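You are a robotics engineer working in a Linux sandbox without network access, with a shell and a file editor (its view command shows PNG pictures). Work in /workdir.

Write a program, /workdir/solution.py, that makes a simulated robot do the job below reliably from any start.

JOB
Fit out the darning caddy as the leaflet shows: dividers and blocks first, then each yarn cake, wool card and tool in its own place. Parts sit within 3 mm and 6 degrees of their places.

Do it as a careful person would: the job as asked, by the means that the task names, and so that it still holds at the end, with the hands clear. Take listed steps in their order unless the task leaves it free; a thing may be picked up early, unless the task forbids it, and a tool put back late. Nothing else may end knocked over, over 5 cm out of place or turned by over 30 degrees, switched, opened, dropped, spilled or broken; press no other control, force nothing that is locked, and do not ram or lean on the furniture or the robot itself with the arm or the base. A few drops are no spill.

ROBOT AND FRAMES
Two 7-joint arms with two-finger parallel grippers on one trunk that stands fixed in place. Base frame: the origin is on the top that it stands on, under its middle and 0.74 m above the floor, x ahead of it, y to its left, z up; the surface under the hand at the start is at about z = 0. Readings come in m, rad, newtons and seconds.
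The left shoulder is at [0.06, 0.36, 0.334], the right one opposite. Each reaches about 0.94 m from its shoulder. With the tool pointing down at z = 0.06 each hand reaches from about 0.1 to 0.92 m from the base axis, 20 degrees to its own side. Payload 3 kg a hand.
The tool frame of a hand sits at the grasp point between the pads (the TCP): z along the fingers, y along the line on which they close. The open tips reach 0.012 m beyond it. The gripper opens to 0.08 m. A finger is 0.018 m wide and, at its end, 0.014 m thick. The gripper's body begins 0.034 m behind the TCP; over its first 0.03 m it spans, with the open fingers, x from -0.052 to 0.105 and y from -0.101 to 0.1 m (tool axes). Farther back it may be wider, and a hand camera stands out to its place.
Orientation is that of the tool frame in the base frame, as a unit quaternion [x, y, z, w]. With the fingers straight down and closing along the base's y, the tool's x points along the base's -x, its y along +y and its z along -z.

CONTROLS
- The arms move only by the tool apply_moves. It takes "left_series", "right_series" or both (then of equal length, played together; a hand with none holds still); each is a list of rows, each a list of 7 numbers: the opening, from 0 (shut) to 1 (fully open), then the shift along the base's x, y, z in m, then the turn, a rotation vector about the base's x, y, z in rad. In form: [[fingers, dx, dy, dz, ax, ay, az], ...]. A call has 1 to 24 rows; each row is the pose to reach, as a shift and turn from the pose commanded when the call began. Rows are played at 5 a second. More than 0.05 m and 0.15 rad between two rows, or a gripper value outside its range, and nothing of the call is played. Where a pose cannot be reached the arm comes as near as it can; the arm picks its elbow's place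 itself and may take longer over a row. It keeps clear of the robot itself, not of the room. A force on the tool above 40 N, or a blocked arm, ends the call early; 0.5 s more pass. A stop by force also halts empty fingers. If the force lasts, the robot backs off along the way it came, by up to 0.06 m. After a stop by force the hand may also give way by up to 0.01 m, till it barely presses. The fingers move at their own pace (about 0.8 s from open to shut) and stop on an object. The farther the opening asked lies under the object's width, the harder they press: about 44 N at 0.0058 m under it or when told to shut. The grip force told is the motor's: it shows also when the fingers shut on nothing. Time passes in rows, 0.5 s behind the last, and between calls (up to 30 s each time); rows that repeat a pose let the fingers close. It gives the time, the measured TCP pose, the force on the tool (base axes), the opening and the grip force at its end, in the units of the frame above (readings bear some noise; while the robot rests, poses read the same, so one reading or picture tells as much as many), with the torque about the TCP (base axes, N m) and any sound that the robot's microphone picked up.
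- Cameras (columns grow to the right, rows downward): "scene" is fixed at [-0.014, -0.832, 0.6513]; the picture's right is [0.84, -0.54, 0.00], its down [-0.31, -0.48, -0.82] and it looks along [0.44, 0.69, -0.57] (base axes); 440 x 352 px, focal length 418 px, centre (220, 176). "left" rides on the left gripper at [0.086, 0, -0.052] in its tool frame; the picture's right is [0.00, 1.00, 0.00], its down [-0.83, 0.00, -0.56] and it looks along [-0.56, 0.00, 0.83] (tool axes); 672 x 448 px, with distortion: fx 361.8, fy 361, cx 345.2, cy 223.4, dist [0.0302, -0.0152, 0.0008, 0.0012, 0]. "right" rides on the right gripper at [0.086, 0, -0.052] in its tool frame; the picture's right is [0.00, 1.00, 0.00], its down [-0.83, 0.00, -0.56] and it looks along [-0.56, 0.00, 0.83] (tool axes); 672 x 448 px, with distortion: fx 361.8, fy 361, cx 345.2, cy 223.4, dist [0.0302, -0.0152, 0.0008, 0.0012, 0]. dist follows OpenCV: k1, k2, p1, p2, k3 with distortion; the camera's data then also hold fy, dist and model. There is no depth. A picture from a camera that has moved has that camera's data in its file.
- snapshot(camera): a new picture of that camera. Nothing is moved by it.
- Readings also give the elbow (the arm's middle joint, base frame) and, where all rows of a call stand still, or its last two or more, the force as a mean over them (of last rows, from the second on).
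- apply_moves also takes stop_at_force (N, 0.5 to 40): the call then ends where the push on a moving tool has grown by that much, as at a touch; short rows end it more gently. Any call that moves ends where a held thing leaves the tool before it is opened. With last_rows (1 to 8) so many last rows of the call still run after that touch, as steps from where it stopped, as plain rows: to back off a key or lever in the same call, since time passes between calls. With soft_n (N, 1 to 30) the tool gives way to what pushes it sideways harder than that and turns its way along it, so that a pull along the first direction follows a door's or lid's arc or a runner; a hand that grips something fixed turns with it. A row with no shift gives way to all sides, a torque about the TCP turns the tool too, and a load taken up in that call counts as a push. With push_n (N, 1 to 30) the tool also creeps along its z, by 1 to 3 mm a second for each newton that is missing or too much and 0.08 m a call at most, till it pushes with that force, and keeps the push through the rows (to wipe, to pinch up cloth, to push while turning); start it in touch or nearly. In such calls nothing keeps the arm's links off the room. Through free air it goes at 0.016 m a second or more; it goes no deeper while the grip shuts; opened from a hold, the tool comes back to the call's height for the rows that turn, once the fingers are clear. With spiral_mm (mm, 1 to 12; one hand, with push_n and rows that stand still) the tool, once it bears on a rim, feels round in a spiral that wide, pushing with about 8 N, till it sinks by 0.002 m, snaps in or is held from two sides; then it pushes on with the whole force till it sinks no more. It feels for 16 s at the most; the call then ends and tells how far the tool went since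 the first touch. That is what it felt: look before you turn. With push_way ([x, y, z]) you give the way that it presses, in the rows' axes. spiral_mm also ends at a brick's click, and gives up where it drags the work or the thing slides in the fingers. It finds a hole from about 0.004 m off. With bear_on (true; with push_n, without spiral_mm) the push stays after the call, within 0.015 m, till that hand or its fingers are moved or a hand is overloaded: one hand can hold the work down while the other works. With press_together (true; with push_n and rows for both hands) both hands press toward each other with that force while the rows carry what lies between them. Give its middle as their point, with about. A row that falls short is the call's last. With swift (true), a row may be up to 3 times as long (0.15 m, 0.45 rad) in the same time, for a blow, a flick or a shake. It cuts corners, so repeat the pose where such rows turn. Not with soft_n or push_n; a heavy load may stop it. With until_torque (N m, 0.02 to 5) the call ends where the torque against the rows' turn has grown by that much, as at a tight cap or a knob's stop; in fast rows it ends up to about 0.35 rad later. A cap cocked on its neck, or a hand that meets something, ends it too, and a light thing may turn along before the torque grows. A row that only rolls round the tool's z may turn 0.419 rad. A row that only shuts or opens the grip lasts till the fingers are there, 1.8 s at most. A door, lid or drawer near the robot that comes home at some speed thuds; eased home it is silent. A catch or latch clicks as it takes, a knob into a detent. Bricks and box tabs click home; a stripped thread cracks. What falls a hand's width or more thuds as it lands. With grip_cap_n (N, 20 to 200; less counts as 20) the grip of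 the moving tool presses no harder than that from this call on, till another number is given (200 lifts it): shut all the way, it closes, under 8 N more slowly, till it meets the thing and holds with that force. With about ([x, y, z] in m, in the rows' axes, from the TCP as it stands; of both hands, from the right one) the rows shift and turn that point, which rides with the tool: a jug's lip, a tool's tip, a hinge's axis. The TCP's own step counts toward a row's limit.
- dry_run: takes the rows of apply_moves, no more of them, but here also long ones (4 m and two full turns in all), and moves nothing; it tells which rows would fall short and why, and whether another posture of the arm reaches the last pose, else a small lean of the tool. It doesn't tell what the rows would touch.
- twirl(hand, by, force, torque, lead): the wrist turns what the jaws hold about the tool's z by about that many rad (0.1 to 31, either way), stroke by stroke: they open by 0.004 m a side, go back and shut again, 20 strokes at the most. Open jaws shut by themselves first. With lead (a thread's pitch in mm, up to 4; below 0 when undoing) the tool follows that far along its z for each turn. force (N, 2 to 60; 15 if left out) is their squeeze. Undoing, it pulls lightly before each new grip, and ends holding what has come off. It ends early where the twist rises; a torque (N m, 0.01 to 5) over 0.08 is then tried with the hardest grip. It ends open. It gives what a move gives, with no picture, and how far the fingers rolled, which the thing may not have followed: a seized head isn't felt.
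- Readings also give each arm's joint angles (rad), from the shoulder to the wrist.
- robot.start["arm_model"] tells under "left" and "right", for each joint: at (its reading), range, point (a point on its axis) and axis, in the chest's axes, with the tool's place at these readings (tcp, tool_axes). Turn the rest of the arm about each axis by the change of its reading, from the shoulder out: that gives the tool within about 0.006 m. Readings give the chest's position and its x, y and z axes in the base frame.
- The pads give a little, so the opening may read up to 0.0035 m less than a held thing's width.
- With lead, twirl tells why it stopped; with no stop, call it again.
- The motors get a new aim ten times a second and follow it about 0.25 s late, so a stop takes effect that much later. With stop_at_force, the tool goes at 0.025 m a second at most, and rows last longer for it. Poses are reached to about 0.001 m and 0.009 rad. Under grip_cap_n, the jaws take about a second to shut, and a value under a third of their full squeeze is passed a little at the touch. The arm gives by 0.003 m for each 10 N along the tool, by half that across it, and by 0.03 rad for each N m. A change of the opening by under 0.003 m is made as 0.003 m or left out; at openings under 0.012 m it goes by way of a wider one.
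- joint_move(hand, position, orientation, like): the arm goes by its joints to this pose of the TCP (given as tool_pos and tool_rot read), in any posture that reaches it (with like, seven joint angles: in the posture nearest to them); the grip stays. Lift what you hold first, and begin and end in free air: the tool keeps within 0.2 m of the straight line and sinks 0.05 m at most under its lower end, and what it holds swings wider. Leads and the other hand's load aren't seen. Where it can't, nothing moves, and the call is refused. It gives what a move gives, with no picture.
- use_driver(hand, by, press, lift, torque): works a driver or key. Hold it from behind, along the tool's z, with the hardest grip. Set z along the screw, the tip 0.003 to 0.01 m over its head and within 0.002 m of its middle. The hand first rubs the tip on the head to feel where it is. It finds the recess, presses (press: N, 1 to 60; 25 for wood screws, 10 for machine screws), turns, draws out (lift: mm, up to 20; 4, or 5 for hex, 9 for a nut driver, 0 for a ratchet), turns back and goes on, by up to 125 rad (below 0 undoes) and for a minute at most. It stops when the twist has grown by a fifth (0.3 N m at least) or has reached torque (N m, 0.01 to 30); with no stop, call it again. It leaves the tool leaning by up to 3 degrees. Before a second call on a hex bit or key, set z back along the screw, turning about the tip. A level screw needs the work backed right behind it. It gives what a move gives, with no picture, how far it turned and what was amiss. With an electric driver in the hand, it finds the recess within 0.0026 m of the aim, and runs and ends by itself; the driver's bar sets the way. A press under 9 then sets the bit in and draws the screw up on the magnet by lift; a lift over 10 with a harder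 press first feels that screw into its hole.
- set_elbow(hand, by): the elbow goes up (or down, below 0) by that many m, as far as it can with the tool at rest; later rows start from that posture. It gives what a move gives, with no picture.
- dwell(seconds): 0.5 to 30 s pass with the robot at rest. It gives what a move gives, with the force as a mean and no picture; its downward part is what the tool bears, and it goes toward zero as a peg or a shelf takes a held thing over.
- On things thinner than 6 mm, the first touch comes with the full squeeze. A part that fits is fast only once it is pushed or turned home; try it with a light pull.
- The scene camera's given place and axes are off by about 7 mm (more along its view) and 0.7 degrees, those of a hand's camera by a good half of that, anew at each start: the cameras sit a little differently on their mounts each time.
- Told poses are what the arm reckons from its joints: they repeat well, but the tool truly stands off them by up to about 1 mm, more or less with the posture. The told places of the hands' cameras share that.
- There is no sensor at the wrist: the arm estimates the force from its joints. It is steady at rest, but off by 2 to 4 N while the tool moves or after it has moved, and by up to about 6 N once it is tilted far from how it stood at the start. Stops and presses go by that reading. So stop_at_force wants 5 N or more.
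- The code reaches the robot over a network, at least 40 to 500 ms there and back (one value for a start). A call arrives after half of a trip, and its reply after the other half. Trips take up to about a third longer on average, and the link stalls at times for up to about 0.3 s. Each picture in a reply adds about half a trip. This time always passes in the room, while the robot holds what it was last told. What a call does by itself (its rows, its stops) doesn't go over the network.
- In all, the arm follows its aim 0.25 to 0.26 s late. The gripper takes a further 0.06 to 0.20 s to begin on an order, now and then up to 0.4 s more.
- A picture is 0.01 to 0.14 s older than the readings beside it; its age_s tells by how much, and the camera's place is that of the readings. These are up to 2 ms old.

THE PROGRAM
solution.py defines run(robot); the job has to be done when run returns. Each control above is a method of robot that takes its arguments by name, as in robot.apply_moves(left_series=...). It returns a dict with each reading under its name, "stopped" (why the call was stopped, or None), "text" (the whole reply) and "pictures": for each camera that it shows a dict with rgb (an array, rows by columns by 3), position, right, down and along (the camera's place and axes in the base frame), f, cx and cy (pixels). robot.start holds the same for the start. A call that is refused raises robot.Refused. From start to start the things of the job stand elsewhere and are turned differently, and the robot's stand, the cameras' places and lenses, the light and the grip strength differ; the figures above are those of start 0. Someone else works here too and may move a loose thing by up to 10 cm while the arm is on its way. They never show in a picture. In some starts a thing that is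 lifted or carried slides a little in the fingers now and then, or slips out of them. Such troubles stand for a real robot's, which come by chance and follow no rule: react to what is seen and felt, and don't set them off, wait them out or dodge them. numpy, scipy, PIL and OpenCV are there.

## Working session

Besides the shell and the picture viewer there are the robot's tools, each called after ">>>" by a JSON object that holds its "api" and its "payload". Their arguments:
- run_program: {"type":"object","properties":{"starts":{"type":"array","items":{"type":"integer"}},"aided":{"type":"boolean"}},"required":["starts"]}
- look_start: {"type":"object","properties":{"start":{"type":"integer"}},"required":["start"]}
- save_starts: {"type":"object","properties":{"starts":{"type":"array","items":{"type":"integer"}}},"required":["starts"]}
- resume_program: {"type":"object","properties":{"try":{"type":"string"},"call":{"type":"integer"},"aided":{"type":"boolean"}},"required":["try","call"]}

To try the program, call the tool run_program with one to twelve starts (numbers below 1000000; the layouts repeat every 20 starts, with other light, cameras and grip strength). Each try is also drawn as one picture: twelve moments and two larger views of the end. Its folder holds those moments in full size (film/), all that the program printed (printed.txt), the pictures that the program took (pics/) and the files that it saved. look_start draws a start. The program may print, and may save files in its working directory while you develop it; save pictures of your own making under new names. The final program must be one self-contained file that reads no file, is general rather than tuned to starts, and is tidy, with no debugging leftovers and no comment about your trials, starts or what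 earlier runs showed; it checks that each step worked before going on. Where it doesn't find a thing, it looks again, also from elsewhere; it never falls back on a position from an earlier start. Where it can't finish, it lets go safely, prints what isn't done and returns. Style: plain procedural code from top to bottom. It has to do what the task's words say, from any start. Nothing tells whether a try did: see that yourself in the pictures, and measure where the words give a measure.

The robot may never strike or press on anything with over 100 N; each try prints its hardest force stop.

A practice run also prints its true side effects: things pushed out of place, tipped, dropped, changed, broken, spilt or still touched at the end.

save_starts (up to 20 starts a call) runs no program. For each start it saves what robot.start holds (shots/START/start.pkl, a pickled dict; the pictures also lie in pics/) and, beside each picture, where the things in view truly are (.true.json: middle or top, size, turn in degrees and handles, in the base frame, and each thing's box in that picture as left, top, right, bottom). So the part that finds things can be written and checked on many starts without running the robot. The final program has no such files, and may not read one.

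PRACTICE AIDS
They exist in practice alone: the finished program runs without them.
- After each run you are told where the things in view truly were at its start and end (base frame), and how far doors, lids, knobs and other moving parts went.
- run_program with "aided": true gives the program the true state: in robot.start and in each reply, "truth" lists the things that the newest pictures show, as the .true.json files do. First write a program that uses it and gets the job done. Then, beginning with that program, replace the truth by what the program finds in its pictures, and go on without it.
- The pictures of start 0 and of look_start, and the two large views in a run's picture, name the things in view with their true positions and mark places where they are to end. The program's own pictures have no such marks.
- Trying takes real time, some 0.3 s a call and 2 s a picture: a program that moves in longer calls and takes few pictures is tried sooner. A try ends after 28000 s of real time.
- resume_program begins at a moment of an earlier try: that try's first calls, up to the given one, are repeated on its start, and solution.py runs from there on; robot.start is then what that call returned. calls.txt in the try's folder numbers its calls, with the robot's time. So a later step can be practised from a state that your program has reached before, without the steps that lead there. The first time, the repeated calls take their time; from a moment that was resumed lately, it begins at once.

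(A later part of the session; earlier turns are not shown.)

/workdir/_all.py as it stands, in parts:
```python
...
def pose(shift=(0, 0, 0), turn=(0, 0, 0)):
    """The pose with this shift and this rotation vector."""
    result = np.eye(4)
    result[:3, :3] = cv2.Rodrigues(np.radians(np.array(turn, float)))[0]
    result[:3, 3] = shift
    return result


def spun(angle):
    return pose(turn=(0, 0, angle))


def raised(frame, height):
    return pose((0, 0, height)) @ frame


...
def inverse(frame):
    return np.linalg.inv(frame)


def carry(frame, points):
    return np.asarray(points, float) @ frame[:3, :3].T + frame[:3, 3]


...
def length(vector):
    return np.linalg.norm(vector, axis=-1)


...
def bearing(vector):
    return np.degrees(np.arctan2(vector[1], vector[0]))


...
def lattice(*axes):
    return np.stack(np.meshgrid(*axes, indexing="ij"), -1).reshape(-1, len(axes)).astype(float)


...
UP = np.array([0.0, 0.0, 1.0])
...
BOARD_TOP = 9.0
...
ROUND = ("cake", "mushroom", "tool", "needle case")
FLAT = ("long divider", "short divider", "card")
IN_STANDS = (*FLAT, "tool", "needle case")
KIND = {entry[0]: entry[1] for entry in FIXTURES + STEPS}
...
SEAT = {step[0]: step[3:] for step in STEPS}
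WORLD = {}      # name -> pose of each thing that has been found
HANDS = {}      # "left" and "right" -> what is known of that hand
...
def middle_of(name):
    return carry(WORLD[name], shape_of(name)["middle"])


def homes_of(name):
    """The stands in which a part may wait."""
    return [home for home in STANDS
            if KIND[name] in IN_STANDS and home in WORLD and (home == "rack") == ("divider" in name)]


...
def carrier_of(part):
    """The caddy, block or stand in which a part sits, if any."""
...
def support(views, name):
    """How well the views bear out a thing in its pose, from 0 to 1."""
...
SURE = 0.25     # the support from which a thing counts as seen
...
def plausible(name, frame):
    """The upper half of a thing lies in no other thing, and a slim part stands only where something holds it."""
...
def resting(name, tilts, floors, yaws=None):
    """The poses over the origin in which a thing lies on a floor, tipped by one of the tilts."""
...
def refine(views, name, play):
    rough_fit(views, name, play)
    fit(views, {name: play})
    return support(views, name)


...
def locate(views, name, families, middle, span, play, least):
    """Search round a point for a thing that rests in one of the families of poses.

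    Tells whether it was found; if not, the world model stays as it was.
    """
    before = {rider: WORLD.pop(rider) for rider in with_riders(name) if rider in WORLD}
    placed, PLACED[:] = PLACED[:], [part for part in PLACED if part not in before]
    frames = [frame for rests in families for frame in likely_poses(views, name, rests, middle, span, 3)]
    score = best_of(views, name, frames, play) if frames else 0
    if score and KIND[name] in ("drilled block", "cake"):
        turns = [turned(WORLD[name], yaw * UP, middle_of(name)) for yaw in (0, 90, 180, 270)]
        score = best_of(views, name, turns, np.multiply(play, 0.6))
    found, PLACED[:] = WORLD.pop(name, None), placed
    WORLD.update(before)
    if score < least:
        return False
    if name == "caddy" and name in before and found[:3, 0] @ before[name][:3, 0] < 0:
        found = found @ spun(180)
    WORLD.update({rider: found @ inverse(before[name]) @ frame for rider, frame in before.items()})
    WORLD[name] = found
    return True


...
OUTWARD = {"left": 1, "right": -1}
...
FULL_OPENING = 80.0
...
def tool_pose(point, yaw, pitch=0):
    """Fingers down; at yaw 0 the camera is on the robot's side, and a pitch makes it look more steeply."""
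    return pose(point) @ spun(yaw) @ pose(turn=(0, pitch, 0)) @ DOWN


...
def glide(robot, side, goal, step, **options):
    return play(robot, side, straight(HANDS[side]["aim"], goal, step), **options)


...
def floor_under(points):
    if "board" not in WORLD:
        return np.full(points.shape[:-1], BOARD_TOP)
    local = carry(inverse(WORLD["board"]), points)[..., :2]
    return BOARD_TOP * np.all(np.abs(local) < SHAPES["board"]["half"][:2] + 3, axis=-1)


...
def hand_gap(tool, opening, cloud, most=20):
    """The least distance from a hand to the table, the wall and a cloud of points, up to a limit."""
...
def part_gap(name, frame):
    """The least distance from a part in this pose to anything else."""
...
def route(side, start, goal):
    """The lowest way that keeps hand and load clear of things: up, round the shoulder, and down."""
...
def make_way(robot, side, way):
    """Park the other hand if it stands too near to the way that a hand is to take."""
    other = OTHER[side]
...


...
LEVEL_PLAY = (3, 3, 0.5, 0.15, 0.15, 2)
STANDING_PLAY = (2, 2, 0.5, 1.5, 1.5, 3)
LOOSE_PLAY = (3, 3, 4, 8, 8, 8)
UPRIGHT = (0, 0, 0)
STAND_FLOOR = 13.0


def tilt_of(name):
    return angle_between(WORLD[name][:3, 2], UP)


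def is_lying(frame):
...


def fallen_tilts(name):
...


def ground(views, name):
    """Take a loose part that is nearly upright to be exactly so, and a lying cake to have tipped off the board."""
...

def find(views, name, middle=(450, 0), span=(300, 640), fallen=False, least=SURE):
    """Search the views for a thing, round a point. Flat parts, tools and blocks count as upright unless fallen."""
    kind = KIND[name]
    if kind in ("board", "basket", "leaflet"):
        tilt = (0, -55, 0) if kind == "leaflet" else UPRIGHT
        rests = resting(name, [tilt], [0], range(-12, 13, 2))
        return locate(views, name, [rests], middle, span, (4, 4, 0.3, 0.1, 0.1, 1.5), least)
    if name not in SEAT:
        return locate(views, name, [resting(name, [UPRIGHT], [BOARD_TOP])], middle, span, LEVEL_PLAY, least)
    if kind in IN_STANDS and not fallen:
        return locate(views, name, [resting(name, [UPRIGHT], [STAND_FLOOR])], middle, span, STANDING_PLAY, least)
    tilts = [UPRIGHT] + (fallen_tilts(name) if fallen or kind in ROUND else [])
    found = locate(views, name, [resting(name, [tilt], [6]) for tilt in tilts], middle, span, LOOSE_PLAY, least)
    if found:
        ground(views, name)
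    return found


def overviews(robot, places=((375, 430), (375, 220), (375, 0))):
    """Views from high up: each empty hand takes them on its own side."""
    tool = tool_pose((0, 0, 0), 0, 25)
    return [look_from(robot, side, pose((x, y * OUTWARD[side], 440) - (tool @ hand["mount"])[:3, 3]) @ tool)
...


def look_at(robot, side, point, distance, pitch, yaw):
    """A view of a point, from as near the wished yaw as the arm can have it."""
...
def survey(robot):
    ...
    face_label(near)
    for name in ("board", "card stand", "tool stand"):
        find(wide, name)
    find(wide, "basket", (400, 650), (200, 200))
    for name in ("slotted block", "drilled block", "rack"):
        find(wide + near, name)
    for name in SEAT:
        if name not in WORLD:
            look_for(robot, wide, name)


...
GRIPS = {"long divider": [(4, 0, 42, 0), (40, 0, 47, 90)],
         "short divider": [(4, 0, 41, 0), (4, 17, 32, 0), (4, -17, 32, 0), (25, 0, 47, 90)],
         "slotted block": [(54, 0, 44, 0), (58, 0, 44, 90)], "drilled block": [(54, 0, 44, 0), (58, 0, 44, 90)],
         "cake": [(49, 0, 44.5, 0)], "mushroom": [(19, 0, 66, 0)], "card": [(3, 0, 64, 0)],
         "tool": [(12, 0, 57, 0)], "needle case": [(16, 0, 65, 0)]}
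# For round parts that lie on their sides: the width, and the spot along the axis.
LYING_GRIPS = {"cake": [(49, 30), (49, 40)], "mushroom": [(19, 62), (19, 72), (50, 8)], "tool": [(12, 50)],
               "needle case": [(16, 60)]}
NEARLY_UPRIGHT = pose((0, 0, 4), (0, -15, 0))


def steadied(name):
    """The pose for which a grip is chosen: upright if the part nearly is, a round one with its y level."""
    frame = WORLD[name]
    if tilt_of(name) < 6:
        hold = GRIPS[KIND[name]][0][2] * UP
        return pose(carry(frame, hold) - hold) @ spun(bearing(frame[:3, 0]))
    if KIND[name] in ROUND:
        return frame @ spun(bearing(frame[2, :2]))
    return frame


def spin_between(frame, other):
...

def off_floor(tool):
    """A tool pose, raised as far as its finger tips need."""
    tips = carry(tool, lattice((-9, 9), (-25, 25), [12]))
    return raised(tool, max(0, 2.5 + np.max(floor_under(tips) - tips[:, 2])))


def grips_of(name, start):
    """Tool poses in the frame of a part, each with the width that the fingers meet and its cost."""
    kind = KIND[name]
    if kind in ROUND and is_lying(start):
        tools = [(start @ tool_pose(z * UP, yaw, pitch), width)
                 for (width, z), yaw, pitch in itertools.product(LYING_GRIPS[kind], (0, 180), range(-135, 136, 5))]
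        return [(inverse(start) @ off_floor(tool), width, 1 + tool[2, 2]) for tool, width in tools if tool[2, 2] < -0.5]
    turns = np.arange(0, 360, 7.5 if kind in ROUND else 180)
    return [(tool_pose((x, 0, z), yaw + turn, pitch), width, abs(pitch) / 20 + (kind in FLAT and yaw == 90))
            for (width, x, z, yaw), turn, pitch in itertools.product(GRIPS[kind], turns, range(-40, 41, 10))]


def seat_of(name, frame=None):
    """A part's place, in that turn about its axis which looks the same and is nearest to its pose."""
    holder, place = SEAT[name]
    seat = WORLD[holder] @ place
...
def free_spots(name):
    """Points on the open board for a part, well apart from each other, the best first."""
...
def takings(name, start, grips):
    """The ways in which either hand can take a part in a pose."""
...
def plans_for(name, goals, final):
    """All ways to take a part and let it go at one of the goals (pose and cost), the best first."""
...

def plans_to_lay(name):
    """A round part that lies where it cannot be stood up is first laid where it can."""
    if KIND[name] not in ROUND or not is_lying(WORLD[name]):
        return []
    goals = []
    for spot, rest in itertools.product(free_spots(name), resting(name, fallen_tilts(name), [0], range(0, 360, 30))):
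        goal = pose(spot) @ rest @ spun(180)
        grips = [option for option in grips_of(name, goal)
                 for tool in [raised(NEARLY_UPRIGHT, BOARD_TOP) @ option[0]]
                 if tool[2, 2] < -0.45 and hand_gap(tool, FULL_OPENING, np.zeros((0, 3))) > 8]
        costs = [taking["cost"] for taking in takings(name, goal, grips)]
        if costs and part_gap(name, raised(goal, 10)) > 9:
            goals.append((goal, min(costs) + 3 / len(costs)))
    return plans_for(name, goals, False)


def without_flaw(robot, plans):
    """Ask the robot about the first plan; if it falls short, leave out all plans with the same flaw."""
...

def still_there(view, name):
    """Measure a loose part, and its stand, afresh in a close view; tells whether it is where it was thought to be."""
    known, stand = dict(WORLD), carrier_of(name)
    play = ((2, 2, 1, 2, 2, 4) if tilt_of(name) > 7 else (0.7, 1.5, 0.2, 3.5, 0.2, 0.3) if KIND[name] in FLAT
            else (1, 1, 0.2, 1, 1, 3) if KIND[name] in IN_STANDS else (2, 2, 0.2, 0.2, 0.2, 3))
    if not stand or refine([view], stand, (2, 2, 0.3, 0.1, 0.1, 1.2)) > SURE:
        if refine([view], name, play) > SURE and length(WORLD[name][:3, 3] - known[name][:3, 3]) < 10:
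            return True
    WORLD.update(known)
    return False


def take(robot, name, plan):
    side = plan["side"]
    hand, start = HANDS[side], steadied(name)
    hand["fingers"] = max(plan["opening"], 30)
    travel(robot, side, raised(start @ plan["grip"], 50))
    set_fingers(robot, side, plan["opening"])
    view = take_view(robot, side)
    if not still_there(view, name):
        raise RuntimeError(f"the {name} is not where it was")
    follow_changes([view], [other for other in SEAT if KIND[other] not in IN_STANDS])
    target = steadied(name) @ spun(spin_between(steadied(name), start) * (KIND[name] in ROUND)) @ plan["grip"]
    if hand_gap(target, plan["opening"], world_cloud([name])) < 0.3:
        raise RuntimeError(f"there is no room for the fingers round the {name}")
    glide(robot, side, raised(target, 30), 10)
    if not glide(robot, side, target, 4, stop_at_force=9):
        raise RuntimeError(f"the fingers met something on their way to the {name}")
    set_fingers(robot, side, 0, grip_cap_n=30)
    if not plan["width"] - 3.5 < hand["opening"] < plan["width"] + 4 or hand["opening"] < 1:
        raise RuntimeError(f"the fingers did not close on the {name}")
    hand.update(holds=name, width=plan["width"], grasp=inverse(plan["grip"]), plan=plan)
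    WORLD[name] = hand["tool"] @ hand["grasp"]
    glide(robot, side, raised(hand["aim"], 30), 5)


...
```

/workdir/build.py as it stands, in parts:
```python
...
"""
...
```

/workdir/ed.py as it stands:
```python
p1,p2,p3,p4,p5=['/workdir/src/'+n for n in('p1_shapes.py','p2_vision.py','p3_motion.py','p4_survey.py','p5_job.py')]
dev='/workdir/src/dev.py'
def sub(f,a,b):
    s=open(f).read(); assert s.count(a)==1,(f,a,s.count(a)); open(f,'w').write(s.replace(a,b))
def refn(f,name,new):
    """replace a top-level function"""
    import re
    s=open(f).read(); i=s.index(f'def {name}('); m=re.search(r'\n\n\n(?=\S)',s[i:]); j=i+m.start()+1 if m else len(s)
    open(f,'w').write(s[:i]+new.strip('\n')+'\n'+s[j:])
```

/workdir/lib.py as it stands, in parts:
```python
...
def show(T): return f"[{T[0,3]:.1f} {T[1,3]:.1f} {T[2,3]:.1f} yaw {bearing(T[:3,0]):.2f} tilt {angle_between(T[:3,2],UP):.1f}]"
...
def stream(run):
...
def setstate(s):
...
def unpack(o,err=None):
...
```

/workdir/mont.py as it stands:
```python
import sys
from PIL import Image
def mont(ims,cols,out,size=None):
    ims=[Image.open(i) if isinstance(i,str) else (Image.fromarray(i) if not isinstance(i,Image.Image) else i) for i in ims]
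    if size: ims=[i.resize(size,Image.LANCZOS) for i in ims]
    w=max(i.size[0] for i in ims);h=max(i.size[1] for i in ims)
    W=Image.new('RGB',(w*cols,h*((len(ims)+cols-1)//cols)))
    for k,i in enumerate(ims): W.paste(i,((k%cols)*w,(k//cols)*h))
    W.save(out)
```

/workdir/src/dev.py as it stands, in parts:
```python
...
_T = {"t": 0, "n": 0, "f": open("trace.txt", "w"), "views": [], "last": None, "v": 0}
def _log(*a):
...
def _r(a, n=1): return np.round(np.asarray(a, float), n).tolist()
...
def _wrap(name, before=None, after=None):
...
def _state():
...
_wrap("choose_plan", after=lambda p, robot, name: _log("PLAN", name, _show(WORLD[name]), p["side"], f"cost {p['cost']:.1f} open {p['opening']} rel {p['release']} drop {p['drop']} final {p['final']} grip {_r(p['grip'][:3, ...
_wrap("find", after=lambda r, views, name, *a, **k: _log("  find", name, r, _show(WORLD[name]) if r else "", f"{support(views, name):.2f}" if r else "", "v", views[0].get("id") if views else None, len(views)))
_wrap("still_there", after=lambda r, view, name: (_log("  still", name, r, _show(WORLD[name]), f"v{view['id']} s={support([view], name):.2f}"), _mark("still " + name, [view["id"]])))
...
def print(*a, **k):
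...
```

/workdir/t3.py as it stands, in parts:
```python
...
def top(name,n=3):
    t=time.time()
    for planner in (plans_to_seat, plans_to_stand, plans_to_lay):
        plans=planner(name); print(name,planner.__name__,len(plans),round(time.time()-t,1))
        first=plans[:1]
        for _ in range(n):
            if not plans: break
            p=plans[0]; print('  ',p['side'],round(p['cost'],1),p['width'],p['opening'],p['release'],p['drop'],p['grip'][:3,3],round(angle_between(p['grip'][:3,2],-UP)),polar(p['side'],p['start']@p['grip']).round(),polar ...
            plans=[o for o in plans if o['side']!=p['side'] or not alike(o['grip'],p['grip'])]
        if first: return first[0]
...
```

View /workdir/v/a.png

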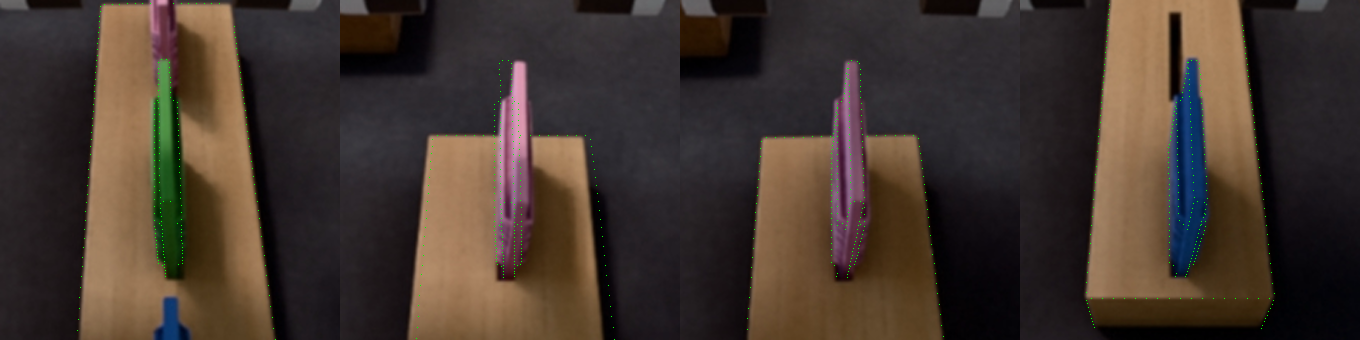

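```bash
cd /workdir && cp -r src src_bak1 && python3 - <<'EOF'
from ed import *
refn(p2,'best_of','''
def polish(views, name, play):
    """Refine a pose again and again while its support grows; gives that support."""
    score, gain = support(views, name) * plausible(name, WORLD[name]), 1
    while gain > 0.015:
        known = dict(WORLD)
        gain = refine(views, name, play) * plausible(name, WORLD[name]) - score
        if gain < 0:
            WORLD.update(known)
        score += max(gain, 0)
    return score


def best_of(views, name, frames, play):
    """Refine each of the poses, polish the few best, and keep the very best; gives its support."""
    for method, count in ((refine, 3), (polish, 1)):
        results = []
        for frame in frames:
            WORLD[name] = frame
            results.append((method(views, name, play) * plausible(name, WORLD[name]), WORLD[name]))
        results.sort(key=lambda result: -result[0])
        frames = [frame for score, frame in results[:count] if score >= 0.7 * results[0][0]]
    score, WORLD[name] = results[0]
    return score
''')
sub(p2,'''    Tells whether it was found; if not, the world model stays as it was.
''','''    Gives its support; if that is under the least asked for, it gives 0 and the world model stays as it was.
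''')
sub(p2,'''    if score < least:
        return False
''','''    if score < least:
        return 0
''')
sub(p2,'''    WORLD[name] = found
    return True
''','''    WORLD[name] = found
    return score
''')
sub(p2,'''    score = best_of(views, name, frames, play) if frames else 0
''','''    frames += [before[name]] if name in before and name in SEAT else []
    score = best_of(views, name, frames, play) if frames else 0
''')
sub(p4,'''STAND_FLOOR = 13.0
''','''STAND_FLOOR = 13.0
LEDGES = (6, 25, 45, 63)      # about the heights of the board, the stands, the caddy's rim and what is in the caddy
# The support that leaves no doubt about a part.
CERTAIN = {"cake": 0.6, "mushroom": 0.66, "card": 0.6, "tool": 0.45, "needle case": 0.5,
           **dict.fromkeys(("long divider", "short divider", "slotted block", "drilled block"), 0.72)}
''')
refn(p4,'find','''
def find(views, name, middle=(450, 0), span=(300, 640), fallen=False, least=SURE):
    """Search the views for a thing round a point, and give its support. A fallen part may lie in any way."""
    kind = KIND[name]
    if kind in ("board", "basket", "leaflet"):
        tilt = (0, -55, 0) if kind == "leaflet" else UPRIGHT
        rests = resting(name, [tilt], [0], range(-12, 13, 2))
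        return locate(views, name, [rests], middle, span, (4, 4, 0.3, 0.1, 0.1, 1.5), least)
    if name not in SEAT:
        return locate(views, name, [resting(name, [UPRIGHT], [BOARD_TOP])], middle, span, LEVEL_PLAY, least)
    if kind in IN_STANDS and not fallen:
        return locate(views, name, [resting(name, [UPRIGHT], [STAND_FLOOR])], middle, span, STANDING_PLAY, least)
    tilts = [UPRIGHT] + [(0, 20, 0), *fallen_tilts(name)] * (kind in ROUND)
    if fallen:
        tilts = [UPRIGHT, *fallen_tilts(name), *[np.multiply(fallen_tilts(name)[0], share) for share in (0.25, 0.6)]]
    families = [resting(name, [tilt], [floor]) for tilt in tilts for floor in LEDGES[:4 if fallen else 1]]
    score = locate(views, name, families, middle, span, LOOSE_PLAY, least)
    if score:
        ground(views, name)
    return score
''')
refn(p4,'look_for','''
def look_closely(robot, point):
    """Views of a point from several sides, by the nearer hand that is free."""
    side = min(HANDS, key=lambda side: (bool(HANDS[side]["holds"]), -OUTWARD[side] * point[1]))
    return [view for yaw in (0, 80, 160) for view in look_at(robot, side, point, 250, 10, -yaw * OUTWARD[side])]


def look_for(robot, views, name):
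    """Find a part in the views at hand, else by closer looks at its stands, else by new overviews."""
    certain = CERTAIN[KIND[name]]
    near_home = (middle_of("rack"), (60, 60)) if homes_of(name) == ["rack"] else ()
    score = find(views, name, *near_home)
    if score < certain:
        score = find(views, name, fallen=True, least=max(score, SURE)) or score
    for home in homes_of(name):
        if score < certain:
            closer = look_closely(robot, middle_of(home) + 30 * UP)
            score = find(closer, name, middle_of(home), (110, 110), least=max(score, SURE)) or score
    if score < certain:
        views = overviews(robot, ((400, 520), (450, 330), (450, 110), (330, 60)))
        score = find(views, name, fallen=True, least=max(score, SURE)) or score
    if score and tilt_of(name) > 7:
        closer = look_closely(robot, middle_of(name))
        if len(closer) > 1 and not find(closer, name, middle_of(name), (40, 40), fallen=True):
            del WORLD[name]
    return name in WORLD
''')
sub(p5,'''# For round parts that lie on their sides: the width, and the spot along the axis.
LYING_GRIPS = {"cake": [(49, 30), (49, 40)], "mushroom": [(19, 62), (19, 72), (50, 8)], "tool": [(12, 50)],
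               "needle case": [(16, 60)]}
''','''# For parts that lie: the width, the spot along the axis, the yaw, and how far under the spot the finger tips may go.
LYING_GRIPS = {"long divider": [(40, 43, 90, -0.5)], "short divider": [(25, 42, 90, -0.5)], "card": [(44, 54, 90, 0.8)],
               "slotted block": [(54, 28, 0, -4), (58, 28, 90, -3), (54, 14, 0, 6), (58, 14, 90, 6)],
               "cake": [(49, 30, 0, 22), (49, 40, 0, 22)], "mushroom": [(19, 62, 0, 12), (19, 72, 0, 12), (50, 8, 0, 22)],
               "tool": [(12, 50, 0, 3.5)], "needle case": [(16, 60, 0, 5.5)]}
LYING_GRIPS["drilled block"] = LYING_GRIPS["slotted block"]
''')
refn(p5,'steadied','''
def steadied(name):
    """The pose for which a grip is chosen: upright if the part nearly is, a round one with its y level."""
    frame = WORLD[name]
    if tilt_of(name) < 6 or carrier_of(name):
        pivot = (10 if carrier_of(name) else GRIPS[KIND[name]][0][2]) * UP
        return pose(carry(frame, pivot) - pivot) @ spun(bearing(frame[:3, 0]))
    if KIND[name] in ROUND:
        return frame @ spun(bearing(frame[2, :2]))
    return frame
''')
refn(p5,'off_floor','''
def off_floor(tool, depth):
    """A tool pose, raised till its finger tips are clear of the floor and at most so deep under where it was."""
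    tips = carry(tool, lattice((-9, 9), (-25, 25), [12]))
    lowest = carry(tool, lattice((-9, 9), [0], [12]))[:, 2].min()
    return raised(tool, max(0, 2.5 + np.max(floor_under(tips) - tips[:, 2]), tool[2, 3] - depth - lowest))
''')
refn(p5,'grips_of','''
def grips_of(name, start):
    """Tool poses in the frame of a part, each with the width that the fingers meet and its cost."""
    kind, grips = KIND[name], []
    if not is_lying(start):
        turns = np.arange(0, 360, 7.5 if kind in ROUND else 180)
        grips += [(tool_pose((x, 0, z), yaw + turn, pitch), width, abs(pitch) / 20 + (kind in FLAT and yaw == 90))
                  for (width, x, z, yaw), turn, pitch in itertools.product(GRIPS[kind], turns, range(-40, 41, 10))]
    if start[2, 2] < 0.9:
        for (width, z, yaw, depth), turn, pitch in itertools.product(LYING_GRIPS[kind], (0, 180), range(-180, 180, 5)):
            tool = start @ tool_pose(z * UP, yaw + turn, pitch)
            if tool[2, 2] < -0.5:
                grips.append((inverse(start) @ off_floor(tool, depth), width, 1 + tool[2, 2]))
    return [option for option in grips if (start @ option[0])[2, 2] < -0.5]
''')
refn(p5,'plans_to_lay','''
def plans_to_lay(name):
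    """A part that lies where it cannot be stood up is first laid where it can."""
    if tilt_of(name) < 25:
        return []
    is_round, goals = KIND[name] in ROUND, []
    stance = raised(NEARLY_UPRIGHT if is_round else np.eye(4), BOARD_TOP)
    rests = resting(name, fallen_tilts(name)[:2], [0], range(0, 360, 30 if is_round else 45))
    for spot, rest, spin in itertools.product(free_spots(name)[:12 if is_round else 6], rests, (0, 180)[is_round:]):
        goal = pose(spot) @ rest @ spun(spin)
        grips = [option for option in grips_of(name, goal) for tool in [stance @ option[0]]
                 if tool[2, 2] < -0.45 and hand_gap(tool, FULL_OPENING, np.zeros((0, 3))) > 8]
        costs = [taking["cost"] for taking in takings(name, goal, grips)]
        if costs and part_gap(name, raised(goal, 10)) > 9:
            goals.append((goal, min(costs) + 3 / len(costs)))
    return plans_for(name, goals, False)
''')
refn(p5,'still_there','''
def still_there(view, name):
    """Measure a loose part, and its stand, afresh in a close view; tells whether it is where it was thought to be."""
    known, stand, kind = dict(WORLD), carrier_of(name), KIND[name]
    play = ((0.7, 1.5, 0.2, 3.5, 0.2, 0.3) if stand and kind in FLAT else (1, 1, 0.2, 1, 1, 3) if stand
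            else (2, 2, 1, 2, 2, 4) if tilt_of(name) > 3 else (2, 2, 0.2, 0.2, 0.2, 3))
    if not stand or polish([view], stand, (2, 2, 0.3, 0.1, 0.1, 1.2)) > 2 * SURE:
        refine([view], name, play)
        least = SURE if kind == "card" else 0.55 * CERTAIN[kind]
        if polish([view], name, play) > least and length(WORLD[name][:3, 3] - known[name][:3, 3]) < 10:
            return True
    WORLD.update(known)
    return False
''')
sub(p5,'''    if not glide(robot, side, target, 4, stop_at_force=9):
        raise RuntimeError(f"the fingers met something on their way to the {name}")
''','''    if not glide(robot, side, target, 4, stop_at_force=9):
        raise RuntimeError(f"the fingers met something on their way to the {name}")
    if KIND[name] in IN_STANDS and is_lying(WORLD[name]):
        glide(robot, side, raised(target, -4.5), 0.7, stop_at_force=5)
''')
EOF
cat > t8.py <<'EOF'
from lib import *
out=[]
for run in ('021_start40','021_start22'):
    V,M=stream(run)
    for m in M:
        if m['tag'].startswith('still') and 'card' in m['tag']:
            i=m['ids'][0]; name=m['tag'][6:]; setstate(V[i]['before']); v=unpack(V[i]); r=still_there(v,name)
            print(run,i,name,r,round(support([v],name),2),round(support([v],'card stand'),2),show(WORLD[name]),carry(inverse(WORLD['card stand']),WORLD[name][:3,3]))
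V,M=stream('021_start54'); setstate(V[109]['before']); vs=[unpack(V[i]) for i in range(109,115)]; del WORLD['mushroom']
t=time.time();print(find(vs,'mushroom'),show(WORLD['mushroom']),time.time()-t)
V,M=stream('021_start21'); setstate(V[45]['before']); vs=[unpack(V[i]) for i in range(39,45)]; name='right short divider'; del WORLD[name]
t=time.time();print(find(vs,name,fallen=True),show(WORLD[name]),middle_of(name),time.time()-t)
from t3 import top
top(name)
EOF
python3 t8.py
```

```text
021_start40 116 green card True 0.57 0.89 [473.5 -334.1 12.6 yaw -90.44 tilt 2.7] [0.08 1.01 4.27]
021_start40 126 pink card True 0.62 0.89 [470.0 -267.6 11.6 yaw -90.46 tilt 4.7] [-1.52 66.88  4.48]
021_start40 133 pink card True 0.65 0.88 [469.8 -268.0 12.8 yaw -90.10 tilt 4.8] [-1.61 66.27  4.88]
021_start40 143 blue card True 0.73 0.9 [468.7 -399.9 11.6 yaw -90.90 tilt 4.6] [ -1.42 -66.01   4.39]
021_start22 117 green card True 0.63 0.91 [427.5 -285.0 12.8 yaw -91.75 tilt 7.1] [ 3.09 -0.54  4.68]
021_start22 127 pink card True 0.48 0.88 [425.1 -217.2 12.3 yaw -90.07 tilt 3.0] [ 0.07 67.16  4.46]
021_start22 137 blue card False 0.1 0.54 [424.9 -350.6 12.2 yaw 89.74 tilt 2.7] [ -0.1  -66.35   4.41]
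0.7903530013875342 [363.1 -437.6 6.7 yaw -90.61 tilt 22.9] 2.6196253299713135
0.9184415340773925 [249.4 249.9 25.4 yaw 114.61 tilt 85.8] [272.05 260.28  27.24] 17.40237808227539
right short divider plans_to_seat 1 0.4
   right 5.9 25 49.0 39.0 8 [ 0.09 15.37 43.13] 55 [667.  70.  44.  90.  -0. -31.] [398.  52.  61.  -7.  -0.  55.] [304.9 -61.3 17.7 yaw 0.11 tilt 0.1] [-0.  0.  1.]
```

```bash
cd /workdir && python3 - <<'EOF'
from ed import *
sub(p5,'''polish([view], stand, (2, 2, 0.3, 0.1, 0.1, 1.2))''','''polish([view], stand, (3, 3, 0.3, 0.1, 0.1, 1.5))''')
sub(dev,'''_wrap("find", after=lambda r, views, name, *a, **k: _log("  find", name, r, ''','''_wrap("find", after=lambda r, views, name, *a, **k: _log("  find", name, bool(r), ''')
open(dev,'a').write('''
def _truth_near(name):
    ts = [t for t in _T.get("truth", []) if isinstance(t, dict) and KIND[name].split()[-1] in t["name"].replace("hook", "tool").replace("pick", "tool")]
    if not ts or name not in WORLD: return ""
    t = min(ts, key=lambda t: length(1000 * np.array(t["centre"]) - middle_of(name)))
    return f"truth d={_r(1000 * np.array(t['centre']) - middle_of(name), 0)} tilt {t['tilt']}"
_wrap("look_again", after=lambda r, robot, name: (_log("NOTE", name, r, _r(middle_of(name), 0) if r else "", f"tilt {tilt_of(name):.0f}" if r else "", _truth_near(name)), _pk.dump(_state(), open(f"state_{_T['n']}.pkl", "wb"))))
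''')
EOF
cat > drop.py <<'EOF'
_T["limit"] = 5
_D = {"done": set(), "rng": None}
_insert = insert
def insert(robot, name, plan):
    if _D["rng"] is None: _D["rng"] = np.random.default_rng(int(abs(HANDS["left"]["fix"][0, 3]) * 1e4))
    rng = _D["rng"]
    if name not in _D["done"] and rng.random() < _T.get("share", 0.6):
        side = plan["side"]; hand = HANDS[side]
        way = route(side, hand["aim"], raised(seat_of(name, plan["goal"]), 52) @ inverse(hand["grasp"]))
        make_way(robot, side, way)
        k = int(rng.integers(2, 8)) if rng.random() < 0.6 else int(rng.integers(4, max(5, len(way) - 4)))
        _D["done"].add(name); _log("NOTE drop at row", k, "of", len(way), _r(way[k][:3, 3], 0))
        play(robot, side, way[:max(1, k - 1)])
        hand["fingers"] = min(80, hand["width"] + 8); hand["holds"] = None
        play(robot, side, way[max(1, k - 1):k + 3]); rest(robot); hand["fingers"] = 0
        raise RuntimeError(f"the {name} was dropped for a test")
    _D["done"].add(name)
    _insert(robot, name, plan)
EOF
python3 build.py drop.py
```

```text
1922 lines
```

>>> {"api": "run_program", "payload": {"starts": [35,39,21,40,36,22], "aided": true}}

```text
start 35: the program ran to its end; ended at 2191 s after 1087 calls; force stops 0; side effects: none; picture: runs/022_start35/film.png
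truly, at the start (base frame, m): long divider middle [0.378, 0.26, 0.039], turned -90.0 degrees; short divider middle [0.34, 0.26, 0.038], turned -90.0 degrees; short divider middle [0.302, 0.26, 0.038], turned -90.0 degrees; yarn cake middle [0.545, 0.353, 0.033], turned -23.0 degrees; yarn cake middle [0.479, 0.235, 0.033], turned -23.0 degrees; yarn cake middle [0.446, 0.123, 0.033], turned -161.0 degrees; slotted block middle [0.506, -0.004, 0.031], turned 81.0 degrees; drilled block middle [0.5, -0.08, 0.031], turned -90.0 degrees; small darning mushroom middle [0.48, -0.434, 0.051], turned -154.0 degrees; darning wool card middle [0.473, -0.351, 0.044], turned -90.0 degrees; darning wool card middle [0.473, -0.219, 0.044], turned -90.0 degrees; darning wool card middle [0.473, -0.285, 0.044], turned -90.0 degrees; short loom pick middle [0.345, -0.336, 0.058], turned -90.0 degrees; short crochet hook middle [0.345, -0.204, 0.058], turned -90.0 degrees; latch hook middle [0.345, -0.292, 0.058], turned -90.0 degrees; needle case middle [0.345, -0.248, 0.05], turned -90.0 degrees
truly, at the end (base frame, m): long divider middle [0.355, -0.03, 0.043], turned -90.0 degrees; short divider middle [0.355, -0.06, 0.042], turned 0.0 degrees; short divider middle [0.355, 0.0, 0.042], turned 0.0 degrees; yarn cake middle [0.386, 0.03, 0.041], turned -150.0 degrees; yarn cake middle [0.388, -0.028, 0.041], turned -128.0 degrees; yarn cake middle [0.388, -0.09, 0.041], turned -120.0 degrees; slotted block middle [0.323, 0.031, 0.039], turned 90.0 degrees; drilled block middle [0.323, -0.09, 0.039], turned -90.0 degrees; small darning mushroom middle [0.323, -0.03, 0.059], turned -16.0 degrees; darning wool card middle [0.429, -0.224, 0.024], turned -91.0 degrees; darning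 wool card middle [0.323, 0.03, 0.072], turned -90.0 degrees; darning wool card middle [0.344, 0.031, 0.072], turned -90.0 degrees; short loom pick middle [0.345, -0.336, 0.058], turned -90.0 degrees; short crochet hook middle [0.345, -0.204, 0.058], turned -90.0 degrees; latch hook middle [0.345, -0.292, 0.058], turned -90.0 degrees; needle case middle [0.345, -0.248, 0.05], turned -90.0 degrees
Trouble with the long divider: the long divider was dropped for a test.
Trouble with the left short divider: the left short divider was dropped for a test.
Trouble with the slotted block: the slotted block was dropped for a test.
Trouble with the drilled block: the drilled block was dropped for a test.
Trouble with the red cake: the red cake was dropped for a test.
Trouble with the yellow cake: the yellow cake was dropped for a test.
Trouble with the mushroom: the mushroom was dropped for a test.
Trouble with the green card: the green card was dropped for a test.
Trouble with the pink card: the pink card was dropped for a test.
Trouble with the blue card: the blue card was dropped for a test.
Trouble with the blue card: neither hand can take the blue card as it lies.
Trouble with the blue card: the blue card does not go into its place.
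Trouble with the blue card: neither hand can take the blue card as it lies.
ble with the {name}: {error}.")
    ~~~~~^^^^^^^^^^^^^^^^^^^^^^^^^^^^^^^^^^^^^^
  File "solution.py", line 1888, in print
    if _T[key] >= _T.get("limit", 4): raise KeyError("too many troubles")
                                      ^^^^^^^^^^^^^^^^^^^^^^^^^^^^^^^^^^^
KeyError: 'too many troubles'

start 39: the program ran to its end; ended at 1431 s after 678 calls; force stops 0; side effects: none; picture: runs/022_start39/film.png
truly, at the start (base frame, m): long divider middle [0.328, 0.26, 0.039], turned -90.0 degrees; yarn cake middle [0.416, 0.309, 0.033], turned 119.0 degrees; yarn cake middle [0.455, 0.41, 0.033], turned 119.0 degrees; yarn cake middle [0.449, 0.116, 0.033], turned 135.0 degrees; slotted block middle [0.438, 0.028, 0.031], turned -70.0 degrees; drilled block middle [0.476, -0.136, 0.031], turned -88.0 degrees; small darning mushroom middle [0.385, -0.479, 0.051], turned 36.0 degrees; darning wool card middle [0.423, -0.351, 0.044], turned -90.0 degrees; darning wool card middle [0.423, -0.219, 0.044], turned -90.0 degrees; darning wool card middle [0.423, -0.285, 0.044], turned -90.0 degrees; short loom pick middle [0.295, -0.336, 0.058], turned -90.0 degrees; short crochet hook middle [0.295, -0.204, 0.058], turned -90.0 degrees; latch hook middle [0.295, -0.292, 0.058], turned -90.0 degrees; needle case middle [0.295, -0.248, 0.05], turned -90.0 degrees; caddy leaflet middle [0.625, -0.03, 0.133], turned -90.0 degrees; card stand middle [0.425, -0.285, 0.021], turned -90.0 degrees
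truly, at the end (base frame, m): long divider middle [0.305, -0.03, 0.043], turned -90.0 degrees; short divider middle [0.305, 0.0, 0.042], turned 180.0 degrees; short divider middle [0.305, -0.06, 0.042], turned -180.0 degrees; yarn cake middle [0.416, 0.309, 0.033], turned 119.0 degrees; yarn cake middle [0.455, 0.41, 0.033], turned 119.0 degrees; yarn cake middle [0.449, 0.116, 0.033], turned 135.0 degrees; drilled block middle [0.274, -0.09, 0.039], turned -90.0 degrees; small darning mushroom middle [0.385, -0.479, 0.051], turned 36.0 degrees; darning wool card middle [0.423, -0.351, 0.044], turned -90.0 degrees; darning wool card middle [0.423, -0.219, 0.044], turned -90.0 degrees; darning wool card middle [0.423, -0.285, 0.044], turned -90.0 degrees; short loom pick middle [0.295, -0.336, 0.058], turned -90.0 degrees; short crochet hook middle [0.295, -0.204, 0.058], turned -90.0 degrees; latch hook middle [0.295, -0.292, 0.058], turned -90.0 degrees; needle case middle [0.295, -0.248, 0.05], turned -90.0 degrees; canvas basket middle [0.31, 0.584, 0.035], turned -90.0 degrees
Trouble with the slotted block: the slotted block slipped out of the fingers.
Trouble with the drilled block: the drilled block was dropped for a test.
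Trouble with the drilled block: the left hand was stopped on its way.
Trouble with the teal cake: the teal cake is not where it was.
Trouble with the teal cake: the teal cake is not where it was.
Trouble with the teal cake: the teal cake is not where it was.
Trouble with the teal cake: the teal cake is not where it was.
ble with the {name}: {error}.")
    ~~~~~^^^^^^^^^^^^^^^^^^^^^^^^^^^^^^^^^^^^^^
  File "solution.py", line 1888, in print
    if _T[key] >= _T.get("limit", 4): raise KeyError("too many troubles")
                                      ^^^^^^^^^^^^^^^^^^^^^^^^^^^^^^^^^^^
KeyError: 'too many troubles'

start 21: the program ran to its end; ended at 2023 s after 1047 calls; force stops 0; side effects: none; picture: runs/022_start21/film.png
truly, at the start (base frame, m): long divider middle [0.328, 0.26, 0.039], turned -90.0 degrees; short divider middle [0.29, 0.26, 0.038], turned -90.0 degrees; short divider middle [0.252, 0.26, 0.038], turned -90.0 degrees; yarn cake middle [0.433, 0.214, 0.033], turned 90.0 degrees; yarn cake middle [0.425, 0.15, 0.033], turned -90.0 degrees; slotted block middle [0.445, 0.063, 0.031], turned 41.0 degrees; drilled block middle [0.454, -0.123, 0.031], turned -171.0 degrees; small darning mushroom middle [0.393, -0.427, 0.051], turned 132.0 degrees; darning wool card middle [0.423, -0.351, 0.044], turned -90.0 degrees; darning wool card middle [0.423, -0.219, 0.044], turned -90.0 degrees; darning wool card middle [0.423, -0.285, 0.044], turned -90.0 degrees; short loom pick middle [0.295, -0.336, 0.058], turned -90.0 degrees; short crochet hook middle [0.295, -0.204, 0.058], turned -90.0 degrees; latch hook middle [0.295, -0.292, 0.058], turned -90.0 degrees; needle case middle [0.295, -0.248, 0.05], turned -90.0 degrees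; caddy leaflet middle [0.631, -0.029, 0.133], turned -89.0 degrees
truly, at the end (base frame, m): long divider middle [0.305, -0.03, 0.043], turned -90.0 degrees; short divider middle [0.305, 0.0, 0.042], turned 0.0 degrees; short divider middle [0.306, -0.06, 0.042], turned 180.0 degrees; yarn cake middle [0.337, 0.029, 0.041], turned 3.0 degrees; yarn cake middle [0.337, -0.03, 0.041], turned -100.0 degrees; yarn cake middle [0.337, -0.09, 0.041], turned -53.0 degrees; slotted block middle [0.273, 0.03, 0.039], turned 90.0 degrees; drilled block middle [0.273, -0.09, 0.039], turned -90.0 degrees; small darning mushroom middle [0.273, -0.031, 0.059], turned 56.0 degrees; darning wool card middle [0.428, -0.351, 0.044], turned -91.0 degrees; darning wool card middle [0.419, -0.141, 0.031], turned 6.0 degrees; darning wool card middle [0.291, 0.03, 0.072], turned -90.0 degrees; short loom pick middle [0.295, -0.336, 0.058], turned -90.0 degrees; short crochet hook middle [0.295, -0.204, 0.058], turned -90.0 degrees; latch hook middle [0.295, -0.292, 0.058], turned -90.0 degrees; needle case middle [0.295, -0.248, 0.05], turned -90.0 degrees
Trouble with the left short divider: the left short divider was dropped for a test.
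Trouble with the slotted block: the slotted block was dropped for a test.
Trouble with the teal cake: the teal cake was dropped for a test.
Trouble with the yellow cake: the yellow cake was dropped for a test.
Trouble with the mushroom: the mushroom was dropped for a test.
Trouble with the pink card: the pink card was dropped for a test.
Trouble with the pink card: the pink card is not to be found.
Trouble with the pink card: the pink card is not to be found.
Trouble with the pink card: the pink card is not to be found.
ble with the {name}: {error}.")
    ~~~~~^^^^^^^^^^^^^^^^^^^^^^^^^^^^^^^^^^^^^^
  File "solution.py", line 1888, in print
    if _T[key] >= _T.get("limit", 4): raise KeyError("too many troubles")
                                      ^^^^^^^^^^^^^^^^^^^^^^^^^^^^^^^^^^^
KeyError: 'too many troubles'

start 40: the program ran to its end; ended at 654 s after 311 calls; force stops 0; side effects: none; picture: runs/022_start40/film.png
truly, at the start (base frame, m): long divider middle [0.378, 0.21, 0.039], turned -90.0 degrees; short divider middle [0.34, 0.21, 0.038], turned -90.0 degrees; short divider middle [0.302, 0.21, 0.038], turned -90.0 degrees; yarn cake middle [0.524, 0.213, 0.033], turned 123.0 degrees; yarn cake middle [0.533, 0.333, 0.033], turned 70.0 degrees; yarn cake middle [0.509, 0.042, 0.033], turned -94.0 degrees; slotted block middle [0.5, -0.03, 0.031], turned -90.0 degrees; drilled block middle [0.505, -0.155, 0.031], turned -134.0 degrees; small darning mushroom middle [0.372, -0.526, 0.051], turned 39.0 degrees; darning wool card middle [0.474, -0.401, 0.044], turned -90.0 degrees; darning wool card middle [0.474, -0.269, 0.044], turned -90.0 degrees; darning wool card middle [0.474, -0.335, 0.044], turned -90.0 degrees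; short loom pick middle [0.345, -0.386, 0.058], turned -90.0 degrees; short crochet hook middle [0.345, -0.254, 0.058], turned -90.0 degrees; latch hook middle [0.345, -0.342, 0.058], turned -90.0 degrees; needle case middle [0.345, -0.298, 0.05], turned -90.0 degrees
truly, at the end (base frame, m): long divider middle [0.355, -0.08, 0.043], turned -90.0 degrees; short divider middle [0.34, 0.21, 0.038], turned -90.0 degrees; short divider middle [0.326, 0.174, 0.039], turned -81.0 degrees; yarn cake middle [0.524, 0.213, 0.033], turned 123.0 degrees; yarn cake middle [0.533, 0.333, 0.033], turned 70.0 degrees; yarn cake middle [0.509, 0.042, 0.033], turned -94.0 degrees; slotted block middle [0.5, -0.03, 0.031], turned -90.0 degrees; drilled block middle [0.505, -0.155, 0.031], turned -134.0 degrees; darning wool card middle [0.474, -0.401, 0.044], turned -90.0 degrees; darning wool card middle [0.474, -0.269, 0.044], turned -90.0 degrees; darning wool card middle [0.474, -0.335, 0.044], turned -90.0 degrees; short crochet hook middle [0.345, -0.254, 0.058], turned -90.0 degrees; latch hook middle [0.345, -0.342, 0.058], turned -90.0 degrees; needle case middle [0.345, -0.298, 0.05], turned -90.0 degrees; darning caddy middle [0.355, -0.08, 0.028], turned -90.0 degrees; black project board middle [0.385, -0.08, 0.005], turned -90.0 degrees
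Trouble with the long divider: the long divider was dropped for a test.
Trouble with the left short divider: the left short divider was dropped for a test.
Trouble with the left short divider: the fingers did not close on the left short divider.
Trouble with the left short divider: neither hand can take the left short divider as it lies.
Trouble with the left short divider: neither hand can take the left short divider as it lies.
ble with the {name}: {error}.")
    ~~~~~^^^^^^^^^^^^^^^^^^^^^^^^^^^^^^^^^^^^^^
  File "solution.py", line 1888, in print
    if _T[key] >= _T.get("limit", 4): raise KeyError("too many troubles")
                                      ^^^^^^^^^^^^^^^^^^^^^^^^^^^^^^^^^^^
KeyError: 'too many troubles'

start 36: the program ran to its end; ended at 1015 s after 468 calls; force stops 0; side effects: none; picture: runs/022_start36/film.png
truly, at the start (base frame, m): long divider middle [0.378, 0.31, 0.039], turned -90.0 degrees; short divider middle [0.34, 0.31, 0.038], turned -90.0 degrees; short divider middle [0.302, 0.31, 0.038], turned -90.0 degrees; yarn cake middle [0.559, 0.323, 0.033], turned 80.0 degrees; yarn cake middle [0.506, 0.41, 0.033], turned -132.0 degrees; yarn cake middle [0.421, 0.166, 0.033], turned 116.0 degrees; slotted block middle [0.502, 0.228, 0.031], turned 170.0 degrees; drilled block middle [0.508, -0.082, 0.031], turned 25.0 degrees; small darning mushroom middle [0.384, -0.426, 0.051], turned 1.0 degrees; darning wool card middle [0.473, -0.301, 0.044], turned -90.0 degrees; darning wool card middle [0.473, -0.169, 0.044], turned -90.0 degrees; darning wool card middle [0.473, -0.235, 0.044], turned -90.0 degrees; short loom pick middle [0.345, -0.286, 0.058], turned -90.0 degrees; short crochet hook middle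 [0.345, -0.154, 0.058], turned -90.0 degrees; latch hook middle [0.345, -0.242, 0.058], turned -90.0 degrees; needle case middle [0.345, -0.198, 0.05], turned -90.0 degrees
truly, at the end (base frame, m): long divider middle [0.353, 0.02, 0.043], turned -90.0 degrees; short divider middle [0.352, 0.05, 0.042], turned 180.0 degrees; short divider middle [0.251, 0.183, 0.011], turned -45.0 degrees; yarn cake middle [0.506, 0.41, 0.033], turned -132.0 degrees; yarn cake middle [0.421, 0.166, 0.033], turned 116.0 degrees; slotted block middle [0.502, 0.228, 0.031], turned 170.0 degrees; drilled block middle [0.508, -0.082, 0.031], turned 25.0 degrees; small darning mushroom middle [0.384, -0.426, 0.051], turned 1.0 degrees; darning wool card middle [0.473, -0.301, 0.044], turned -90.0 degrees; darning wool card middle [0.473, -0.169, 0.044], turned -90.0 degrees; darning wool card middle [0.473, -0.235, 0.044], turned -90.0 degrees; short loom pick middle [0.345, -0.286, 0.058], turned -90.0 degrees; short crochet hook middle [0.345, -0.154, 0.058], turned -90.0 degrees; latch hook middle [0.345, -0.242, 0.058], turned -90.0 degrees; needle case middle [0.345, -0.198, 0.05], turned -90.0 degrees; darning caddy middle [0.353, 0.02, 0.028], turned -90.0 degrees
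Trouble with the right short divider: the right short divider was dropped for a test.
Trouble with the right short divider: the fingers did not close on the right short divider.
Trouble with the right short divider: the fingers did not close on the right short divider.
Trouble with the right short divider: there is no room for the fingers round the right short divider.
ble with the {name}: {error}.")
    ~~~~~^^^^^^^^^^^^^^^^^^^^^^^^^^^^^^^^^^^^^^
  File "solution.py", line 1888, in print
    if _T[key] >= _T.get("limit", 4): raise KeyError("too many troubles")
                                      ^^^^^^^^^^^^^^^^^^^^^^^^^^^^^^^^^^^
KeyError: 'too many troubles'

start 22: the program ran to its end; ended at 2283 s after 1257 calls; force stops 0; side effects: none; picture: runs/022_start22/film.png
truly, at the start (base frame, m): long divider middle [0.328, 0.26, 0.039], turned -90.0 degrees; short divider middle [0.29, 0.26, 0.038], turned -90.0 degrees; short divider middle [0.252, 0.26, 0.038], turned -90.0 degrees; yarn cake middle [0.484, 0.305, 0.033], turned 158.0 degrees; yarn cake middle [0.49, 0.381, 0.033], turned -18.0 degrees; yarn cake middle [0.41, 0.143, 0.033], turned -112.0 degrees; slotted block middle [0.422, 0.056, 0.031], turned -83.0 degrees; drilled block middle [0.452, -0.127, 0.031], turned -144.0 degrees; small darning mushroom middle [0.382, -0.438, 0.051], turned 100.0 degrees; darning wool card middle [0.423, -0.351, 0.044], turned -90.0 degrees; darning wool card middle [0.423, -0.219, 0.044], turned -90.0 degrees; darning wool card middle [0.423, -0.285, 0.044], turned -90.0 degrees; short loom pick middle [0.295, -0.336, 0.058], turned -90.0 degrees; short crochet hook middle [0.295, -0.204, 0.058], turned -90.0 degrees; latch hook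 middle [0.295, -0.292, 0.058], turned -90.0 degrees; needle case middle [0.295, -0.248, 0.05], turned -90.0 degrees
truly, at the end (base frame, m): long divider middle [0.305, -0.03, 0.043], turned -90.0 degrees; short divider middle [0.305, 0.0, 0.042], turned 0.0 degrees; short divider middle [0.305, -0.06, 0.042], turned 0.0 degrees; yarn cake middle [0.336, 0.03, 0.041], turned 36.0 degrees; yarn cake middle [0.337, -0.029, 0.041], turned 1.0 degrees; yarn cake middle [0.336, -0.089, 0.041], turned -77.0 degrees; slotted block middle [0.272, 0.031, 0.039], turned -89.0 degrees; drilled block middle [0.273, -0.09, 0.039], turned -90.0 degrees; small darning mushroom middle [0.273, -0.03, 0.059], turned 34.0 degrees; darning wool card middle [0.423, -0.351, 0.044], turned -90.0 degrees; darning wool card middle [0.414, -0.143, 0.031], turned 177.0 degrees; darning wool card middle [0.29, 0.031, 0.072], turned -89.0 degrees; short loom pick middle [0.295, -0.336, 0.058], turned -90.0 degrees; short crochet hook middle [0.295, -0.204, 0.058], turned -90.0 degrees; latch hook middle [0.295, -0.292, 0.058], turned -90.0 degrees; needle case middle [0.295, -0.248, 0.05], turned -90.0 degrees
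Trouble with the left short divider: the left short divider is not where it was.
Trouble with the left short divider: the left short divider was dropped for a test.
Trouble with the drilled block: the drilled block was dropped for a test.
Trouble with the teal cake: the teal cake was dropped for a test.
Trouble with the red cake: the red cake was dropped for a test.
Trouble with the yellow cake: the yellow cake was dropped for a test.
Trouble with the mushroom: the mushroom was dropped for a test.
Trouble with the mushroom: there is no room for the fingers round the mushroom.
Trouble with the green card: the green card was dropped for a test.
Trouble with the pink card: the pink card was dropped for a test.
Trouble with the pink card: the pink card is not where it was.
Trouble with the pink card: the pink card is not where it was.
Trouble with the pink card: the pink card is not where it was.
ble with the {name}: {error}.")
    ~~~~~^^^^^^^^^^^^^^^^^^^^^^^^^^^^^^^^^^^^^^
  File "solution.py", line 1888, in print
    if _T[key] >= _T.get("limit", 4): raise KeyError("too many troubles")
                                      ^^^^^^^^^^^^^^^^^^^^^^^^^^^^^^^^^^^
KeyError: 'too many troubles'
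```

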